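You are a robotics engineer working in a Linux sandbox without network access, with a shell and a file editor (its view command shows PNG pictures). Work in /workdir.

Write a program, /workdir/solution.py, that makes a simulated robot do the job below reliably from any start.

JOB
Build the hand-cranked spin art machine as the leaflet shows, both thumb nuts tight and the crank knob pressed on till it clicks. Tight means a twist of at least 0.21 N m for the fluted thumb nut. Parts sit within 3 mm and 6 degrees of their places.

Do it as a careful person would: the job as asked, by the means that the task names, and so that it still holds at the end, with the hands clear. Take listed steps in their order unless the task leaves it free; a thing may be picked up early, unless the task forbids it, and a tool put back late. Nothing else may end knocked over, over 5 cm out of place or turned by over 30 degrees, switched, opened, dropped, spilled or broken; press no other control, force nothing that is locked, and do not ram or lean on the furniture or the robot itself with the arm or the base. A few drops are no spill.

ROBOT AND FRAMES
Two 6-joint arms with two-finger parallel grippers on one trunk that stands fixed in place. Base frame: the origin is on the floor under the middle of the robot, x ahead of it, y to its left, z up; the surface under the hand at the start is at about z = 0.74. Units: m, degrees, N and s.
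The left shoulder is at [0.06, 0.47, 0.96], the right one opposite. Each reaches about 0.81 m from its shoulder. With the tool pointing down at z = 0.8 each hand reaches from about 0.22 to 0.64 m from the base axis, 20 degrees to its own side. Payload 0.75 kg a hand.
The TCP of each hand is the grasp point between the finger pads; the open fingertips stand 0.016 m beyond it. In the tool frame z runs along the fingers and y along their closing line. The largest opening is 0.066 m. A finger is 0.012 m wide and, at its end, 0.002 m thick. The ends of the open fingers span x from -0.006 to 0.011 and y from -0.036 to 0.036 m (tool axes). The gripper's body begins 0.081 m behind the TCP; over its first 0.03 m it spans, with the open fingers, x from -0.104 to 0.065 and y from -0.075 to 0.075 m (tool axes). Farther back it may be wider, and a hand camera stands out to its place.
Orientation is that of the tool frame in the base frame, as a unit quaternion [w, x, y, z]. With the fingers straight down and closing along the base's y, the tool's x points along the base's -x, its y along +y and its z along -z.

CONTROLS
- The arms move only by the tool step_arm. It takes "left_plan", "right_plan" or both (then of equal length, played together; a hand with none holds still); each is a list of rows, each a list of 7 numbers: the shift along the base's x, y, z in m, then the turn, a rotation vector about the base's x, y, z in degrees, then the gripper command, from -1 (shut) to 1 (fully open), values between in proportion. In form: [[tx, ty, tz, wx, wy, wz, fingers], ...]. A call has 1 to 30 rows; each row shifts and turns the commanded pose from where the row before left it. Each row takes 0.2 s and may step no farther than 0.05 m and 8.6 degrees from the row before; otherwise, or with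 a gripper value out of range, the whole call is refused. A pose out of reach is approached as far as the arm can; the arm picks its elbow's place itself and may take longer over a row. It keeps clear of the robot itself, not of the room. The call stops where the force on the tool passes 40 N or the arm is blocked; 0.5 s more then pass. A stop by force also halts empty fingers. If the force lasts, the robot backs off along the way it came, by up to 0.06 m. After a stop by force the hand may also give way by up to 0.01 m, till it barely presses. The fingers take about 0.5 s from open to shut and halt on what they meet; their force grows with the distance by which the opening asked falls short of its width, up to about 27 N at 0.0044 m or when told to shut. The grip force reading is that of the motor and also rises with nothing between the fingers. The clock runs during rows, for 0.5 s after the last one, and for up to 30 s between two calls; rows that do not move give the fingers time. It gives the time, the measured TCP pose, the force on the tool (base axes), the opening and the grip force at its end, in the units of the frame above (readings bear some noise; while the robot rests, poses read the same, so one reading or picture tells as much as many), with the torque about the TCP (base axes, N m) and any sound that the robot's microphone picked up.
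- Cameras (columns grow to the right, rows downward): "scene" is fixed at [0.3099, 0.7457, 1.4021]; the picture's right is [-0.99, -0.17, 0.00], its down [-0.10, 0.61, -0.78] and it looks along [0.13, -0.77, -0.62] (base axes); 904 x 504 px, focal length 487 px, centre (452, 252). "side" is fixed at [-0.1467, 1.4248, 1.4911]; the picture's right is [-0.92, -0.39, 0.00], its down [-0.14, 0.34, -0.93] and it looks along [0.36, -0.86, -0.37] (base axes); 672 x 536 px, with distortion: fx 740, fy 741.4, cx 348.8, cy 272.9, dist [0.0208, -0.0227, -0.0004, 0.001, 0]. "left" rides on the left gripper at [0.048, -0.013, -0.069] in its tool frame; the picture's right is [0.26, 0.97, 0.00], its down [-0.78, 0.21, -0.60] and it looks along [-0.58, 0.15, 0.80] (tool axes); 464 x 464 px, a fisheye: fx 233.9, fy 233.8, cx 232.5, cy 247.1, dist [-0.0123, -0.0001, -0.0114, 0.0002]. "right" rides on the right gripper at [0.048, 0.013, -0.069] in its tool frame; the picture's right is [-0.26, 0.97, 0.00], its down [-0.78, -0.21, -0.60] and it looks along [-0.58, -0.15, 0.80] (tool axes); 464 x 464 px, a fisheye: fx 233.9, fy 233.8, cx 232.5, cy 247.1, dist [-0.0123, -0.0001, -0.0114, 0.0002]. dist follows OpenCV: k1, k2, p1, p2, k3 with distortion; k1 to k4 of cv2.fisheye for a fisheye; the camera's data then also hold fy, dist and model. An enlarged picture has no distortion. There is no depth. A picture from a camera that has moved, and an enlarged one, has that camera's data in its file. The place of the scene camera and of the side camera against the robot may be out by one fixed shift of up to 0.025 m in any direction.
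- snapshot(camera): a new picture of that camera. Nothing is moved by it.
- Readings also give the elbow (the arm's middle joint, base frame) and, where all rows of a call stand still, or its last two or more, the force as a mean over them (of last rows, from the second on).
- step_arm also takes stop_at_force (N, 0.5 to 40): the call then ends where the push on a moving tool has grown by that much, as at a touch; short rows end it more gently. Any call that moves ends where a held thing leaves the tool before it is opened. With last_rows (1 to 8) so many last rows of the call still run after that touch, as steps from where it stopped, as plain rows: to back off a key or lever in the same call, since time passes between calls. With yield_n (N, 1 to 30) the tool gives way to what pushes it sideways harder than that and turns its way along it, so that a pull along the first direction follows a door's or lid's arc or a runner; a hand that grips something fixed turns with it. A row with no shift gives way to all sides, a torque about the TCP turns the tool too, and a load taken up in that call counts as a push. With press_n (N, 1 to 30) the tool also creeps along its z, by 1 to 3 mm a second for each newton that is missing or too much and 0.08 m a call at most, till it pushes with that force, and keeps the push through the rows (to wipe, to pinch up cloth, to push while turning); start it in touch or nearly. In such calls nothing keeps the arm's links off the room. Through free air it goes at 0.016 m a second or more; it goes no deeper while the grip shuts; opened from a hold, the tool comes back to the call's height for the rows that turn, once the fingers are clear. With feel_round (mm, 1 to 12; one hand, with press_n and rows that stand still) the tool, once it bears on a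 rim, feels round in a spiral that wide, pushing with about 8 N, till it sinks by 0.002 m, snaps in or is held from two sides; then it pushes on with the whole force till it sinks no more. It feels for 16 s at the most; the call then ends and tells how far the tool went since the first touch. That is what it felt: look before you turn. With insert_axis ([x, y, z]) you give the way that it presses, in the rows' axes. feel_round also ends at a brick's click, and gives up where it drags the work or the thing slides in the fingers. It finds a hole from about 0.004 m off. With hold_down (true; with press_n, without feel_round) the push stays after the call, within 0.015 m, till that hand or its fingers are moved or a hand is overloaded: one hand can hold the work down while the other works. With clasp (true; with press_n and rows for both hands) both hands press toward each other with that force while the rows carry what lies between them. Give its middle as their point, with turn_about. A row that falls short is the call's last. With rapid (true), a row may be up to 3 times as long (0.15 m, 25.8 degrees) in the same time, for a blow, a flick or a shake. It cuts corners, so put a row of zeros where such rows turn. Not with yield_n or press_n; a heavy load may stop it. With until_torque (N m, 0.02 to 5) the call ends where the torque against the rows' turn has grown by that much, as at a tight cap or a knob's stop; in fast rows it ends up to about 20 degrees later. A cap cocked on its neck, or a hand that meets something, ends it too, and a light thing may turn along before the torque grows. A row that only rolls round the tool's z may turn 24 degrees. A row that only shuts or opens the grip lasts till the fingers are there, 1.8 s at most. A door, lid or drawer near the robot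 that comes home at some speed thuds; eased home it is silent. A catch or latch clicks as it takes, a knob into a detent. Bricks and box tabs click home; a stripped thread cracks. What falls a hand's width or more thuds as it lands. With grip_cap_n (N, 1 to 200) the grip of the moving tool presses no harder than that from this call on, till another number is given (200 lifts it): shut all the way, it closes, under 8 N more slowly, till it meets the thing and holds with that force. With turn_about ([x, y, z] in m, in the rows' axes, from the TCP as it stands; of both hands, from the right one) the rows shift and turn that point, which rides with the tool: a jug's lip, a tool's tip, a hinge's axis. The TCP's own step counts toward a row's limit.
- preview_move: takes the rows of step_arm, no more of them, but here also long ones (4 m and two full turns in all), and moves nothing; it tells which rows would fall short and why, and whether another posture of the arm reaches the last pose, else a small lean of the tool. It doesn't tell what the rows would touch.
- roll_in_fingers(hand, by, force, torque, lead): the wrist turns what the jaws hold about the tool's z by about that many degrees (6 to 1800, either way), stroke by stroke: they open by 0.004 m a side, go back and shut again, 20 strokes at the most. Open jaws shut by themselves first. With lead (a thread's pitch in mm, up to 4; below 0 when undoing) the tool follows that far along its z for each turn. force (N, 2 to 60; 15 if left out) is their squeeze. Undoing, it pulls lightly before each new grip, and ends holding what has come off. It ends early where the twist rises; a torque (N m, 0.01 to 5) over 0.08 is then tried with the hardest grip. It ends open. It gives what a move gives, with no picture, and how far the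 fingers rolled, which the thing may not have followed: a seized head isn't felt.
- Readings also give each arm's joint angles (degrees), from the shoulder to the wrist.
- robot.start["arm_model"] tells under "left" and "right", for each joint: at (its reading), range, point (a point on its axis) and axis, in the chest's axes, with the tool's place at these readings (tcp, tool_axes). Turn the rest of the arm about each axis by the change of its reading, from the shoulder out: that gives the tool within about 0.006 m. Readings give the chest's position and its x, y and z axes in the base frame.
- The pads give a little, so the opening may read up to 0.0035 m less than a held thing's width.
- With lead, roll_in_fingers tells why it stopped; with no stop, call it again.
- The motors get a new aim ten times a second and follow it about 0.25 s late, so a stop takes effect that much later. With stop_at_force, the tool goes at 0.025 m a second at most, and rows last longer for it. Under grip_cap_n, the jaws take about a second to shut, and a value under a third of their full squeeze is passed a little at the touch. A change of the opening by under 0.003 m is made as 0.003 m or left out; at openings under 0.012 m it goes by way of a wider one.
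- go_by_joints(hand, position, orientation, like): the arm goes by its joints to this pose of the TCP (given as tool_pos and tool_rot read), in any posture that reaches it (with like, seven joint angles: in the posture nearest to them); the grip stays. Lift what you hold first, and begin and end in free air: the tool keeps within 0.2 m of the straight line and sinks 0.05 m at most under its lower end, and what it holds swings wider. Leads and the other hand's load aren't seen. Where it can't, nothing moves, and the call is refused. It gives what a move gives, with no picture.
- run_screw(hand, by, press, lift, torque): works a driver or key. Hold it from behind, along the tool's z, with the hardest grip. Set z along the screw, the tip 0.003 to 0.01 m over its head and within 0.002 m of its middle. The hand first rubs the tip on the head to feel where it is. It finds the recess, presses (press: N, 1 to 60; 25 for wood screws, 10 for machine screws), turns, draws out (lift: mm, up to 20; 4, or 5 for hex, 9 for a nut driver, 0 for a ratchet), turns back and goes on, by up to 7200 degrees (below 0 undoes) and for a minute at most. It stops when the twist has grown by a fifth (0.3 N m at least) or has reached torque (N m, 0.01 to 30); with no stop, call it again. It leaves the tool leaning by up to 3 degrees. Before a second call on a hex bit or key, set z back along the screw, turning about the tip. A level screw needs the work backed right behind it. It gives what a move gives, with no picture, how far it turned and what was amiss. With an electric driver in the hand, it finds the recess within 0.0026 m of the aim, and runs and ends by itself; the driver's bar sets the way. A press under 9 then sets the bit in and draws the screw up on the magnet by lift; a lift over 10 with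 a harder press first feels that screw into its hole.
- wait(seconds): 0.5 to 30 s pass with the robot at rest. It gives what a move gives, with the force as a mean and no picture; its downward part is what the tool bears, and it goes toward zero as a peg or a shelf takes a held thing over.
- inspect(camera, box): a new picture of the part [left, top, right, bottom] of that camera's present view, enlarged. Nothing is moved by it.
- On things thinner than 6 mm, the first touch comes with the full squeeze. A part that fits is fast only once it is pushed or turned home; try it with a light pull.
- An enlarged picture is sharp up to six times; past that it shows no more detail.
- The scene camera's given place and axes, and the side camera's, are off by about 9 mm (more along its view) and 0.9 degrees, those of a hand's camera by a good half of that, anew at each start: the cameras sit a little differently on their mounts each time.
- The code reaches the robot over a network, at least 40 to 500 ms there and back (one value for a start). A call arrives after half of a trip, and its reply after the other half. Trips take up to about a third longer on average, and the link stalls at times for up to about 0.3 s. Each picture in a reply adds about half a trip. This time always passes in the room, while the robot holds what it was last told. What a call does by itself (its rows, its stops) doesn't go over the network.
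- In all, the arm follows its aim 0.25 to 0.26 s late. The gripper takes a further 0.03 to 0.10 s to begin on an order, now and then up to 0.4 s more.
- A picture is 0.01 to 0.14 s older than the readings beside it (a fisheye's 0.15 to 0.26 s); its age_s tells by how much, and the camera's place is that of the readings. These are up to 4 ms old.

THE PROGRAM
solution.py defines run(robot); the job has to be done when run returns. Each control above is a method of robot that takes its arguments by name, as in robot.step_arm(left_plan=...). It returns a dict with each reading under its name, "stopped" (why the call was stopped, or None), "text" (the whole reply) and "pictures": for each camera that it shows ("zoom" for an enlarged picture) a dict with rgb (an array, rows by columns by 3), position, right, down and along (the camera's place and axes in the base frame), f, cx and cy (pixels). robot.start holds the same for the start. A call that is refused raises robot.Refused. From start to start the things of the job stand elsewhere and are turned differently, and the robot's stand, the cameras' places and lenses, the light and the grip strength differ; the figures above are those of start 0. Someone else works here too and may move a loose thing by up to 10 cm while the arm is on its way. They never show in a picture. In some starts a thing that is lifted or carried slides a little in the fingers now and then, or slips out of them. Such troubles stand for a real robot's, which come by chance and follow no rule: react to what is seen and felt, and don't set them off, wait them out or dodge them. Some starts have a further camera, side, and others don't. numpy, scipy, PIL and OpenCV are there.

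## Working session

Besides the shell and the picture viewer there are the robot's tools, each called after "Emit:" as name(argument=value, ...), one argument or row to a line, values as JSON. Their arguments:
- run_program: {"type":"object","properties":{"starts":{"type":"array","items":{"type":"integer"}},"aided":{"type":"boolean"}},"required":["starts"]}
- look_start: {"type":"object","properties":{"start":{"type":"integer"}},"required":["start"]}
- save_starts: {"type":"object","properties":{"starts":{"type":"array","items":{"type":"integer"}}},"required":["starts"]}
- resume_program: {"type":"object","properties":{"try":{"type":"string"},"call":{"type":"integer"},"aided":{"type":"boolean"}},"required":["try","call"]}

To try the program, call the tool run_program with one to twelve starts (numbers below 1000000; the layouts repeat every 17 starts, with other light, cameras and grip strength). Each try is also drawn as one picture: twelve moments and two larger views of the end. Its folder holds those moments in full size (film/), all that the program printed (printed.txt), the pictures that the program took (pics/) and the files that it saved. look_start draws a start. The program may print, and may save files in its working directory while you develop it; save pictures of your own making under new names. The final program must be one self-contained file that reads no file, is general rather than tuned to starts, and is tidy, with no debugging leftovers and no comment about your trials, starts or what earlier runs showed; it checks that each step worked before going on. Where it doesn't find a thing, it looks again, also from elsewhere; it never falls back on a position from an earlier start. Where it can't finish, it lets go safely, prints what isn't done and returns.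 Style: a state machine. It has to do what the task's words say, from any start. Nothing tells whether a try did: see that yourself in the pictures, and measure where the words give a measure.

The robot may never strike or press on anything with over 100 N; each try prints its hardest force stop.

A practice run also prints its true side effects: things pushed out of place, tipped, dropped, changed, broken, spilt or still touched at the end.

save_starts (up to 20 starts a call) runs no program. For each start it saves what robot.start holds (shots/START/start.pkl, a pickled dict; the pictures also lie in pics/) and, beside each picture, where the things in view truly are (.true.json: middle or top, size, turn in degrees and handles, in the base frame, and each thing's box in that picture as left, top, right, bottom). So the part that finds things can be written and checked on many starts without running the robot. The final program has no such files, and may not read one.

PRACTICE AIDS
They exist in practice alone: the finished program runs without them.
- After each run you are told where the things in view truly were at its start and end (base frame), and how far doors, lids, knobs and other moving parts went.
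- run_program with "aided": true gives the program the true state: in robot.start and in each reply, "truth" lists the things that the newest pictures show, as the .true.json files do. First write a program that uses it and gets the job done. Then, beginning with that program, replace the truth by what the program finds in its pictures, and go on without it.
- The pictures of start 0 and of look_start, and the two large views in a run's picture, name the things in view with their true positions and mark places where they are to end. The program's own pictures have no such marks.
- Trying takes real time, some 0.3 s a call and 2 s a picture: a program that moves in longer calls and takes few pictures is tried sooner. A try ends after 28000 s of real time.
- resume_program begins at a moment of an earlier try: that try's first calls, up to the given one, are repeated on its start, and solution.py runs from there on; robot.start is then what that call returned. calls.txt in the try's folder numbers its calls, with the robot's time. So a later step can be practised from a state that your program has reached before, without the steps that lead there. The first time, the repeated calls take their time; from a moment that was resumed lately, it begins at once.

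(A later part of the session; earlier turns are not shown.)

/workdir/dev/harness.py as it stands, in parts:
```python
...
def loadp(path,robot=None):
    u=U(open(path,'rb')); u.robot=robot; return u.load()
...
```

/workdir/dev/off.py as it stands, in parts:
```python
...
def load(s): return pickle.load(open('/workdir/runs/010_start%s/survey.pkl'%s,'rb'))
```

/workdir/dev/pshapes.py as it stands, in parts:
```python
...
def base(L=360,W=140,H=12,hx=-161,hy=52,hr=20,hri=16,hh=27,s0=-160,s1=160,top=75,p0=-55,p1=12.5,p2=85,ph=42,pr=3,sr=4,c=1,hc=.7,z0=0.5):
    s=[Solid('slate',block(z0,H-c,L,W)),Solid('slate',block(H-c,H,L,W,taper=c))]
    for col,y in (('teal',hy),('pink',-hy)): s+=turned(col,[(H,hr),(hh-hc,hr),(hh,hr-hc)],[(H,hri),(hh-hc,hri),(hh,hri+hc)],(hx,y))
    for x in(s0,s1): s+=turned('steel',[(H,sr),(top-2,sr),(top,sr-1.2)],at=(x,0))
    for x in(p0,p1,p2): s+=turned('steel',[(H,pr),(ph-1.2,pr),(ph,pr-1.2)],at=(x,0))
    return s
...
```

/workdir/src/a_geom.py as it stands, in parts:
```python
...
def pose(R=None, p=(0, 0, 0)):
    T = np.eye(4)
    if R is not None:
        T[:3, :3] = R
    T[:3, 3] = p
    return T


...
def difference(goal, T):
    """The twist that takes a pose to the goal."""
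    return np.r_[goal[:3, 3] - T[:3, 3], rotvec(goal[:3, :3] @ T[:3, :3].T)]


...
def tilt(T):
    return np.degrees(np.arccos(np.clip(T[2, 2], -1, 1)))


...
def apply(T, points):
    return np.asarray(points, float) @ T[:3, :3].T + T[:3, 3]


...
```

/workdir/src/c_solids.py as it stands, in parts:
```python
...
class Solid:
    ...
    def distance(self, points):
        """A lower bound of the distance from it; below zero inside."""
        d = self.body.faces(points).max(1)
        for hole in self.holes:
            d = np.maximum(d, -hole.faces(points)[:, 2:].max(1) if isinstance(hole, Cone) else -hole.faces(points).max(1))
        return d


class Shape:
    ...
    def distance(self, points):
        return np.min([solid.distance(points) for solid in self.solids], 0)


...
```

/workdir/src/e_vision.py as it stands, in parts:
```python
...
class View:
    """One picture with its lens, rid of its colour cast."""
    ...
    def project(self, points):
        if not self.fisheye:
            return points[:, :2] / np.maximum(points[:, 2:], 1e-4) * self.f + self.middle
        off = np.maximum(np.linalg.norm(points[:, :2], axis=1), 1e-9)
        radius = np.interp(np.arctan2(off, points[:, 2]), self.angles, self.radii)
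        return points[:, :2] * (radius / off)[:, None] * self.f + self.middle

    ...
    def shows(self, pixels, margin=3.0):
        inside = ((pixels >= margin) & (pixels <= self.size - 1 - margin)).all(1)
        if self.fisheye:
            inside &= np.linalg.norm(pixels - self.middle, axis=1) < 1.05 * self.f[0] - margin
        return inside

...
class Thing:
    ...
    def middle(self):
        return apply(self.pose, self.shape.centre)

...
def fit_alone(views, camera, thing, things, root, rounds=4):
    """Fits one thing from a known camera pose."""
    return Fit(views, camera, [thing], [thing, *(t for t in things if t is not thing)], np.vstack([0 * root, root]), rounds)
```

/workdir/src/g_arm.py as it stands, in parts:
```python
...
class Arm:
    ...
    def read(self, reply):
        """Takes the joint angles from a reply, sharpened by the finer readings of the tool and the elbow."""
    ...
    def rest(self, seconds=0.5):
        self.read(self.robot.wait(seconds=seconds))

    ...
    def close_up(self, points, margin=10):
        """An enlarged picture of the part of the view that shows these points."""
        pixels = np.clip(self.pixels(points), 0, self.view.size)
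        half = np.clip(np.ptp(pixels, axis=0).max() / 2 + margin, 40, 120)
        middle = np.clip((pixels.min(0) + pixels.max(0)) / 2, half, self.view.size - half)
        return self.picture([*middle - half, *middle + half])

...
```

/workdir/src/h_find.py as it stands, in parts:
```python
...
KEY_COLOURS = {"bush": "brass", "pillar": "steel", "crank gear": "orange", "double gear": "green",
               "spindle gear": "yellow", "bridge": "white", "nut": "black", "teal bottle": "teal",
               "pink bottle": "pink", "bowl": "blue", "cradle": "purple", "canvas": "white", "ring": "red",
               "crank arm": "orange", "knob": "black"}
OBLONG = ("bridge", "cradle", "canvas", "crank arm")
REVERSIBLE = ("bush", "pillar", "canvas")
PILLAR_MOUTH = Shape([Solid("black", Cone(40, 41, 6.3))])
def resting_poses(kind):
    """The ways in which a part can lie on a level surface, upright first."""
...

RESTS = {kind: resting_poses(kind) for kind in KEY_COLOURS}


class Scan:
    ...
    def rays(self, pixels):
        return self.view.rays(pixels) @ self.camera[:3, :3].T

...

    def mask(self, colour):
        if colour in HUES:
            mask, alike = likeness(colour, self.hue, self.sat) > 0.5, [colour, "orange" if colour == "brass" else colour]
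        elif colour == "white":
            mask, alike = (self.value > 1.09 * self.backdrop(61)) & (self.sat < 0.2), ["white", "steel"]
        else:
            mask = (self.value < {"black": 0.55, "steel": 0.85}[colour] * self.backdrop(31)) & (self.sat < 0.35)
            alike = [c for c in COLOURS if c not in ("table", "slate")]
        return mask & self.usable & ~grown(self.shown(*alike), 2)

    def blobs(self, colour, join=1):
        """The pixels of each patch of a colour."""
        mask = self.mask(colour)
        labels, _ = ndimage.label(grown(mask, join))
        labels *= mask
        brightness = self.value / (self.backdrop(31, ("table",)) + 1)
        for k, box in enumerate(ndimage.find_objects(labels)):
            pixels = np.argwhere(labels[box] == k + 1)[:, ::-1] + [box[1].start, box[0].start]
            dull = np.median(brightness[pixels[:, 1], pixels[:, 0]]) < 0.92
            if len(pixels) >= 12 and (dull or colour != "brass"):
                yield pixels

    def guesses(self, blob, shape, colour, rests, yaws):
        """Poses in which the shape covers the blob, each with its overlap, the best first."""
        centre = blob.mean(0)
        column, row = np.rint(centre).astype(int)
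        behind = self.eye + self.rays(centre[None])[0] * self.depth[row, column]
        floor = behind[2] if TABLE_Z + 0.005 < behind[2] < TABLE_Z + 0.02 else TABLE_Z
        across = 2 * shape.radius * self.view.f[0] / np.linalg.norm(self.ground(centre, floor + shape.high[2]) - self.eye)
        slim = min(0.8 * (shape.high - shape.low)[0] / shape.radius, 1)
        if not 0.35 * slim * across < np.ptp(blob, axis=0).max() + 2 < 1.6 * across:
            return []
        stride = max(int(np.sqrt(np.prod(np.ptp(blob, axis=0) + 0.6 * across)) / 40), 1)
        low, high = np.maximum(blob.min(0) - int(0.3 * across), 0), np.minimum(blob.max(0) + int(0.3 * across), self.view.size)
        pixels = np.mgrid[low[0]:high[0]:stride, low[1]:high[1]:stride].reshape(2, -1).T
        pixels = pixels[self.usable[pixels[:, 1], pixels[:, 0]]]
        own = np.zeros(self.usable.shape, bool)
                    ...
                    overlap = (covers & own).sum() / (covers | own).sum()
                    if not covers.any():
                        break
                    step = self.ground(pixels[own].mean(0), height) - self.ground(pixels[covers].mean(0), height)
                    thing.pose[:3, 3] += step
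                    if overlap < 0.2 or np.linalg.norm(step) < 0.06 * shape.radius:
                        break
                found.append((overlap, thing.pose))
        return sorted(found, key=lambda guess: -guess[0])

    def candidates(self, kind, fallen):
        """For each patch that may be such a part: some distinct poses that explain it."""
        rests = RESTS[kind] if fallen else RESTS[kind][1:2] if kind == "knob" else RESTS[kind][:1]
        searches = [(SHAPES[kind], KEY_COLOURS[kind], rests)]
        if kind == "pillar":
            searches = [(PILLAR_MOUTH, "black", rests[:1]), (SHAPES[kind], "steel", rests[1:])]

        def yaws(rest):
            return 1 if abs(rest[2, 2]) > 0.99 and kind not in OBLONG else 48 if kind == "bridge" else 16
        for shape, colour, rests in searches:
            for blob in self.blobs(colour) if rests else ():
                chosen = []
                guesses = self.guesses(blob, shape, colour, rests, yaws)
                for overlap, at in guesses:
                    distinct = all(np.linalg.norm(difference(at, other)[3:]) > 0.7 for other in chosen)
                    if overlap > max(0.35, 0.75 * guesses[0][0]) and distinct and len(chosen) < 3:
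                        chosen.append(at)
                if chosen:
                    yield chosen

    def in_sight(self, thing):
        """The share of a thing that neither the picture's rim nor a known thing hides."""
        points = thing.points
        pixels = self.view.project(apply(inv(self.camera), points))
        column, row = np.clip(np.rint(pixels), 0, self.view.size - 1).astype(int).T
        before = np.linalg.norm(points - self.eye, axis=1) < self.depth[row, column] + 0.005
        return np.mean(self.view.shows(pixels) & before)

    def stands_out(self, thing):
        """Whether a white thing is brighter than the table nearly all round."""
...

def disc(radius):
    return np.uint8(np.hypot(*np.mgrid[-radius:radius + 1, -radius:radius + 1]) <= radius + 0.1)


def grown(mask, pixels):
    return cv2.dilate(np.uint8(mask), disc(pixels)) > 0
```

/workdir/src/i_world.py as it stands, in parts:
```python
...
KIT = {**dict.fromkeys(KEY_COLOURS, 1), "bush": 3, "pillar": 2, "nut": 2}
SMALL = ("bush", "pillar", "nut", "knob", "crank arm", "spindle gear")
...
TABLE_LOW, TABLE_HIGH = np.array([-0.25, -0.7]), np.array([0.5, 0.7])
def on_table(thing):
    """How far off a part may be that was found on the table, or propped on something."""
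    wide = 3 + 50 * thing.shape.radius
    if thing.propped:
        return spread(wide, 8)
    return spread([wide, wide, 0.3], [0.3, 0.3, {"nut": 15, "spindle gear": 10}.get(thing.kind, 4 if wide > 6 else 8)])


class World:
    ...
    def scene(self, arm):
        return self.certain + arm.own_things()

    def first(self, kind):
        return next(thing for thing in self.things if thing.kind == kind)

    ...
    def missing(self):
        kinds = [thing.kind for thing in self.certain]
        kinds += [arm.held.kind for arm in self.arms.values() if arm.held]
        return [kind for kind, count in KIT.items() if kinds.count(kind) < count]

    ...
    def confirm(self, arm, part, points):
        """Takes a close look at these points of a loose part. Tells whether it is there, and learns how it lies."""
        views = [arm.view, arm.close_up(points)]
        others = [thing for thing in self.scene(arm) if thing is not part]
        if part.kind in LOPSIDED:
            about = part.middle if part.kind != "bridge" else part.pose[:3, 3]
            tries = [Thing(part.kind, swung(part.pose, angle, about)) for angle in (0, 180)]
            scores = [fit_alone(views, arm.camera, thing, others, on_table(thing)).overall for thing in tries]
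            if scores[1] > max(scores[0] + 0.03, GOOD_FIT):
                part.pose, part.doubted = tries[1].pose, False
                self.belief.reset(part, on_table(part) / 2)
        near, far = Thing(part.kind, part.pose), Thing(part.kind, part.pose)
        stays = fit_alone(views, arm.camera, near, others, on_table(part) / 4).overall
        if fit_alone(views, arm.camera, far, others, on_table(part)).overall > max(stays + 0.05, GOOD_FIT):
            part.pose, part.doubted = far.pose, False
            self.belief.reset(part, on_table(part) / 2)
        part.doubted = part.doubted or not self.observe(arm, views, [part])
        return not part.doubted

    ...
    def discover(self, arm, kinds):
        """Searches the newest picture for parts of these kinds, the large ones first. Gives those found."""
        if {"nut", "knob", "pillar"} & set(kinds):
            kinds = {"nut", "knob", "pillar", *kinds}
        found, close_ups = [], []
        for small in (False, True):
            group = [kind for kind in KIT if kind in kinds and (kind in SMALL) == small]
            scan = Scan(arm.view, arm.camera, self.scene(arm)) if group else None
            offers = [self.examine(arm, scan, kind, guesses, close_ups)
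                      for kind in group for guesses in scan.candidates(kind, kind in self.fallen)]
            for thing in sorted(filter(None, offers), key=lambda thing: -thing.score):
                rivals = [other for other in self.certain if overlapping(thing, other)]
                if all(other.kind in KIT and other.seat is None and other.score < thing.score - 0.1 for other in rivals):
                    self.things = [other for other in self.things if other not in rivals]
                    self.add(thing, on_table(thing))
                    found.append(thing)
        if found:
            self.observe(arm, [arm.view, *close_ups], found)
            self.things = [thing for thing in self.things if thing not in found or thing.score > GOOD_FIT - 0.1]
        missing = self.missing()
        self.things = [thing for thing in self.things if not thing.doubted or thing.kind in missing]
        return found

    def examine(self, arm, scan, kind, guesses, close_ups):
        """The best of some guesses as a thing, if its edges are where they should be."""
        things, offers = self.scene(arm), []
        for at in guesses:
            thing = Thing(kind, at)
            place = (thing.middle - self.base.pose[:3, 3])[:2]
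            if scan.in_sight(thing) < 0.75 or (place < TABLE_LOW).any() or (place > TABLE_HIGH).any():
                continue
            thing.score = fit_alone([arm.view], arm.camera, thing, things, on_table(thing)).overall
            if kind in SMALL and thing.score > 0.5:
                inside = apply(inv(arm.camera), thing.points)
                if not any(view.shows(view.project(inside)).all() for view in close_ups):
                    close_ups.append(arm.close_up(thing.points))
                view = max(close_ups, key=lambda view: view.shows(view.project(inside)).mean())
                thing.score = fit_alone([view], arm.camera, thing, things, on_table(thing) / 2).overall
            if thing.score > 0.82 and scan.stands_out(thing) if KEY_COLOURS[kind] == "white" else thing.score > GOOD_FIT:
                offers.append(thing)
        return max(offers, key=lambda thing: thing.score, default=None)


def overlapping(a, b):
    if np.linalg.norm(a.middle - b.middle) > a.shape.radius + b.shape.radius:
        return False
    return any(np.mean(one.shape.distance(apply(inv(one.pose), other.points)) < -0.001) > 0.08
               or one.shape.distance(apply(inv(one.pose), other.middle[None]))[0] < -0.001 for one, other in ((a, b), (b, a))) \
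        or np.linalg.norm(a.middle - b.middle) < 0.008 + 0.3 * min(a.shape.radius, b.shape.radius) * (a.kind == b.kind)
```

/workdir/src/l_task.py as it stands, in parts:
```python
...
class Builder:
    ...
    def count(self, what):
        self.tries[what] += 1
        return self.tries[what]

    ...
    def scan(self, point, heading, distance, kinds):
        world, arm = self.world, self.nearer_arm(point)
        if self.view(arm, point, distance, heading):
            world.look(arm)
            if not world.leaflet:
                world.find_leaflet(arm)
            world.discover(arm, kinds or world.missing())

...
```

```bash
cd /workdir; python3 - <<'EOF'
def rep(a,b,n=1):
    global s
    assert s.count(a)==n,(a,s.count(a)); s=s.replace(a,b)
p='/workdir/src/h_find.py'; s=open(p).read()
rep('''RESTS = {kind: resting_poses(kind) for kind in KEY_COLOURS}
''','''def propped_poses(kind):
    """Some of the ways in which a part can lean on something."""
    shape, last = SHAPES[kind], 90 if kind in REVERSIBLE else 180
    axes = [(1, 0, 0), (0, 1, 0), (-1, 0, 0), (0, -1, 0)][:4 if kind == "crank arm" else 2 if kind in OBLONG else 1]
    turns = [rot(np.radians(angle) * np.array(axis)) for axis in axes for angle in (22, 45, 68, 90, 112, 135, 158) if angle <= last]
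    return [pose(R, -R @ shape.centre * (1, 1, 0) - (shape.points @ R[2]).min() * UP) for R in turns]


RESTS = {kind: resting_poses(kind) for kind in KEY_COLOURS}
PROPPED = {kind: propped_poses(kind) for kind in KEY_COLOURS}
''')
rep('''    def mask(self, colour):''','''    def mask(self, colour, fallen):''')
rep('''            alike = [c for c in COLOURS if c not in ("table", "slate")]
''','''            alike = ["black", "steel", "paper"] if fallen else [c for c in COLOURS if c not in ("table", "slate")]
''')
rep('''    def blobs(self, colour, join=1):
        """The pixels of each patch of a colour."""
        mask = self.mask(colour)
        labels, _ = ndimage.label(grown(mask, join))''','''    def blobs(self, colour, fallen=False):
        """The pixels of each patch of a colour."""
        mask = self.mask(colour, fallen)
        labels, _ = ndimage.label(grown(mask, 1))''')
rep('''    def guesses(self, blob, shape, colour, rests, yaws):
        """Poses in which the shape covers the blob, each with its overlap, the best first."""
        centre = blob.mean(0)
        column, row = np.rint(centre).astype(int)
        behind = self.eye + self.rays(centre[None])[0] * self.depth[row, column]
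        floor = behind[2] if TABLE_Z + 0.005 < behind[2] < TABLE_Z + 0.02 else TABLE_Z
''','''    def floors(self, blob, fallen):
        """The heights of the surfaces on which the thing that makes a patch may lie."""
        pixels = blob[::len(blob) // 200 + 1]
        behind = np.maximum(self.eye[2] + self.rays(pixels)[:, 2] * self.depth[pixels[:, 1], pixels[:, 0]], TABLE_Z)
        if not fallen:
            return [np.median(behind) if np.median(behind) < TABLE_Z + 0.02 else TABLE_Z]
        level = np.rint((behind - TABLE_Z) / 0.008)
        wide = [k for k, count in collections.Counter(level).most_common(3) if count > 0.12 * len(level)]
        return [np.median(behind[level == k]) for k in {*wide, level.min()}]

    def guesses(self, blob, shape, colour, floor, rests, yaws):
        """Poses in which the shape covers the blob, each with its overlap."""
        centre = blob.mean(0)
''')
rep("        return sorted(found, key=lambda guess: -guess[0])\n","        return found\n")
a=s.index('    def candidates(self'); b=s.index('    def in_sight')
s=s[:a]+'''    def candidates(self, kind, fallen):
        """For each patch that may be such a part: some things that explain it, in distinct poses."""
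        rests = RESTS[kind] if fallen else RESTS[kind][1:2] if kind == "knob" else RESTS[kind][:1]
        searches = [(SHAPES[kind], KEY_COLOURS[kind], rests, PROPPED[kind] * fallen)]
        if kind == "pillar":
            searches = [(PILLAR_MOUTH, "black", rests[:1], []), (SHAPES[kind], "steel", rests[1:], PROPPED[kind] * fallen)]

        def yaws(rest):
            return 1 if abs(rest[2, 2]) > 0.99 and kind not in OBLONG else 48 if kind == "bridge" else 16
        for shape, colour, *groups in searches:
            for blob in self.blobs(colour, fallen) if groups[0] else ():
                things = []
                for propped, rests in enumerate(groups):
                    guesses = [guess for floor in self.floors(blob, fallen) for guess in self.guesses(blob, shape, colour, floor, rests, yaws)]
                    for at in distinct(guesses, 3 + fallen):
                        things.append(Thing(kind, at))
                        things[-1].propped = bool(propped)
                if things:
                    yield things

'''+s[b:]
rep('''def disc(radius):''','''def distinct(guesses, count):
    """The poses of the best guesses, none much like another."""
    chosen, least = [], max([0.35, *(0.75 * overlap for overlap, _ in guesses)])
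    for overlap, at in sorted(guesses, key=lambda guess: -guess[0]):
        if overlap > least and all(np.linalg.norm(difference(at, other) * (0, 0, 60, 1, 1, 1)) > 0.7 for other in chosen):
            chosen.append(at)
        if len(chosen) == count:
            break
    return chosen


def disc(radius):''')
open(p,'w').write(s)

p='/workdir/src/i_world.py'; s=open(p).read()
rep("scores = [fit_alone(views, arm.camera, thing, others, on_table(thing)).overall for thing in tries]","scores = [fit_alone(views, arm.camera, thing, others, on_table(part)).overall for thing in tries]")
a=s.index('    def examine(self'); b=s.index('def overlapping')
s=s[:a]+'''    def examine(self, arm, scan, guesses, close_ups):
        """The best of some guesses at a thing, if its edges are where they should be."""
        things, offers = self.scene(arm), []
        for thing in guesses:
            fallen, place = thing.kind in self.fallen, (thing.middle - self.base.pose[:3, 3])[:2]
            if scan.in_sight(thing) < (0.5 if fallen else 0.75) or (place < TABLE_LOW).any() or (place > TABLE_HIGH).any():
                continue
            if fallen and not thing.propped:
                guesses.append(copy.copy(thing))
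                guesses[-1].propped = True
            thing.score = fit_alone([arm.view], arm.camera, thing, things, on_table(thing), 4 + 2 * thing.propped).overall
            if thing.kind in SMALL and thing.score > 0.5:
                inside = apply(inv(arm.camera), thing.points)
                if not any(view.shows(view.project(inside)).all() for view in close_ups):
                    close_ups.append(arm.close_up(thing.points))
                view = max(close_ups, key=lambda view: view.shows(view.project(inside)).mean())
                thing.score = fit_alone([view], arm.camera, thing, things, on_table(thing) / 2).overall
            thing.score -= 0.08 * thing.propped
            if thing.score > 0.82 and scan.stands_out(thing) if KEY_COLOURS[thing.kind] == "white" else thing.score > GOOD_FIT:
                offers.append(thing)
        return max(offers, key=lambda thing: thing.score, default=None)


'''+s[b:]
rep("self.examine(arm, scan, kind, guesses, close_ups)","self.examine(arm, scan, guesses, close_ups)")
rep('''    return any(np.mean(one.shape.distance(apply(inv(one.pose), other.points)) < -0.001) > 0.08
               or one.shape.distance(apply(inv(one.pose), other.middle[None]))[0] < -0.001 for one''','''    depth = -0.004 if a.propped else -0.001
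    return any(np.mean(one.shape.distance(apply(inv(one.pose), other.points)) < depth) > 0.08
               or one.shape.distance(apply(inv(one.pose), other.middle[None]))[0] < depth for one''')
open(p,'w').write(s)
EOF
cat > dev/ctl.json <<'EOF'
{"setbacks":6,"searches":3,"nonuts":0,"drops":{"40":[0,8,0.7],"41":[0,8,0.7],"42":[3,8,0.9],"43":[6,10,0.9],"44":[9,12,0.9],"45":[11,18,0.8],"46":[13,18,0.8],"47":[14,18,0.9],"48":[14,18,0.9],"49":[16,18,1],"50":[17,18,1],"36":[18,18,0]}}
EOF
cd dev; cat > q6.py <<'EOF'
from fv import *
import harness
class Q: n=0; t=0
harness.R=Q; harness.LOG=sys.stdout
B,name=loadp('/workdir/runs/028_start19/ck/66.pkl'); W=B.world
st=pickle.load(open('/workdir/shots/2/start.pkl','rb')); arm=W.arms['right']; arm.read(st); arm.view=View(st['pictures']['right']); W.things=[t for t in W.things if t.kind not in KIT]
arm.close_up=lambda p:arm.view
t0=time.time(); W.discover(arm,KIT); print(time.time()-t0); W.things=[t for t in W.things if t.kind not in KIT]
for k in('cradle','nut','crank gear','pillar','crank arm'):
    W.fallen={k}; t0=time.time(); W.discover(arm,[k]); print(time.time()-t0)
EOF
OMP_NUM_THREADS=1 python3 q6.py 2>&1 | grep -v obs | cut -c1-330
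```

```text
0 0s   found [('cradle', 94, (394, -322, 752), 0), ('pink bottle', 77, (278, -118, 784), 0), ('bush', 100, (217, -58, 744), 0), ('pillar', 100, (283, -47, 760), 0), ('knob', 100, (214, 35, 752), 87), ('nut', 90, (224, -227, 750), 0), ('bush', 90, (240, 87, 744), 0), ('crank arm', 81, (454, 211, 754), 0)] missing ['bush', 'pillar
2.511782169342041
Traceback (most recent call last):
  File "/workdir/dev/q6.py", line 10, in <module>
    W.fallen={k}; t0=time.time(); W.discover(arm,[k]); print(time.time()-t0)
                                  ~~~~~~~~~~^^^^^^^^^
  File "/workdir/dev/harness.py", line 55, in g
    r=f(s,*a,**k); after(s,r,b,*a,**k); return r
                   ~~~~~^^^^^^^^^^^^^^
  File "/workdir/dev/harness.py", line 64, in <lambda>
    wrap(World,'discover',lambda W,r,b,arm,k:log('  found',[(t.kind,round(t.score*100),tuple(np.round(t.middle*1e3).astype(int).tolist()),round(tilt(t.pose)),*'P'*t.propped) for t in r],'missing',W.missing(),*(('truth',truth_of(BB[0].step.kind)) if W.fallen else ())) or snap('disc',[arm.view],arm.camera,[],W.scene(arm)))
                                                                                                                                                                                                                                    ~~^^^
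IndexError: list index out of range
```

```bash
cd /workdir/dev; sed -i 's/; W=B.world$/; W=B.world; BB.append(B)/' q6.py; OMP_NUM_THREADS=1 python3 q6.py 2>&1 | grep -v obs | sed 's/missing.*//' | cut -c1-330
```

```text
0 0s   found [('cradle', 94, (394, -322, 752), 0), ('pink bottle', 77, (278, -118, 784), 0), ('bush', 100, (217, -58, 744), 0), ('pillar', 100, (283, -47, 760), 0), ('knob', 100, (214, 35, 752), 87), ('nut', 90, (224, -227, 750), 0), ('bush', 90, (240, 87, 744), 0), ('crank arm', 81, (454, 211, 754), 0)] 
2.6207170486450195
0 0s   found [('cradle', 94, (394, -322, 752), 0)] 
1.055410385131836
0 0s   found [('pillar', 100, (283, -47, 760), 0), ('knob', 100, (214, 35, 752), 87), ('nut', 90, (224, -227, 750), 0)] 
11.854711771011353
0 0s   found [] 
0.10504007339477539
0 0s   found [('pillar', 95, (225, 14, 762), 23, 'P'), ('pillar', 100, (548, 26, 757), 44, 'P'), ('pillar', 83, (283, 203, 749), 90), ('pillar', 63, (262, -437, 753), 51, 'P'), ('pillar', 76, (533, 24, 762), 13, 'P'), ('pillar', 74, (301, -66, 761), 39, 'P'), ('pillar', 73, (187, -3, 762), 11, 'P'), ('pillar', 67, (462, -427, 76
28.76622986793518
0 0s   found [('crank arm', 70, (455, 199, 751), 127)] 
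1.8653442859649658
```

```bash
cd /workdir; python3 - <<'EOF'
def rep(a,b,n=1):
    global s
    assert s.count(a)==n,(a,s.count(a)); s=s.replace(a,b)
p='/workdir/src/i_world.py'; s=open(p).read()
rep('''            thing.score -= 0.08 * thing.propped
            if thing.score > 0.82 and scan.stands_out(thing) if KEY_COLOURS[thing.kind] == "white" else thing.score > GOOD_FIT:
''','''            thing.score -= 0.08 * thing.propped
            colour = KEY_COLOURS[thing.kind]
            faint = colour == "white" or colour == "steel" and (thing.propped or tilt(thing.pose) > 20)
            if thing.score > (0.82 if faint else GOOD_FIT) and (colour != "white" or scan.stands_out(thing)):
''')
rep('''                if all(other.kind in KIT and other.seat is None and other.score < thing.score - 0.1 for other in rivals):
''','''                if (thing.kind in self.missing() or thing.kind not in self.fallen) and \\
                        all(other.kind in KIT and other.seat is None and other.score < thing.score - 0.1 for other in rivals):
''')
open(p,'w').write(s)
EOF
```

```text
(no output)
```

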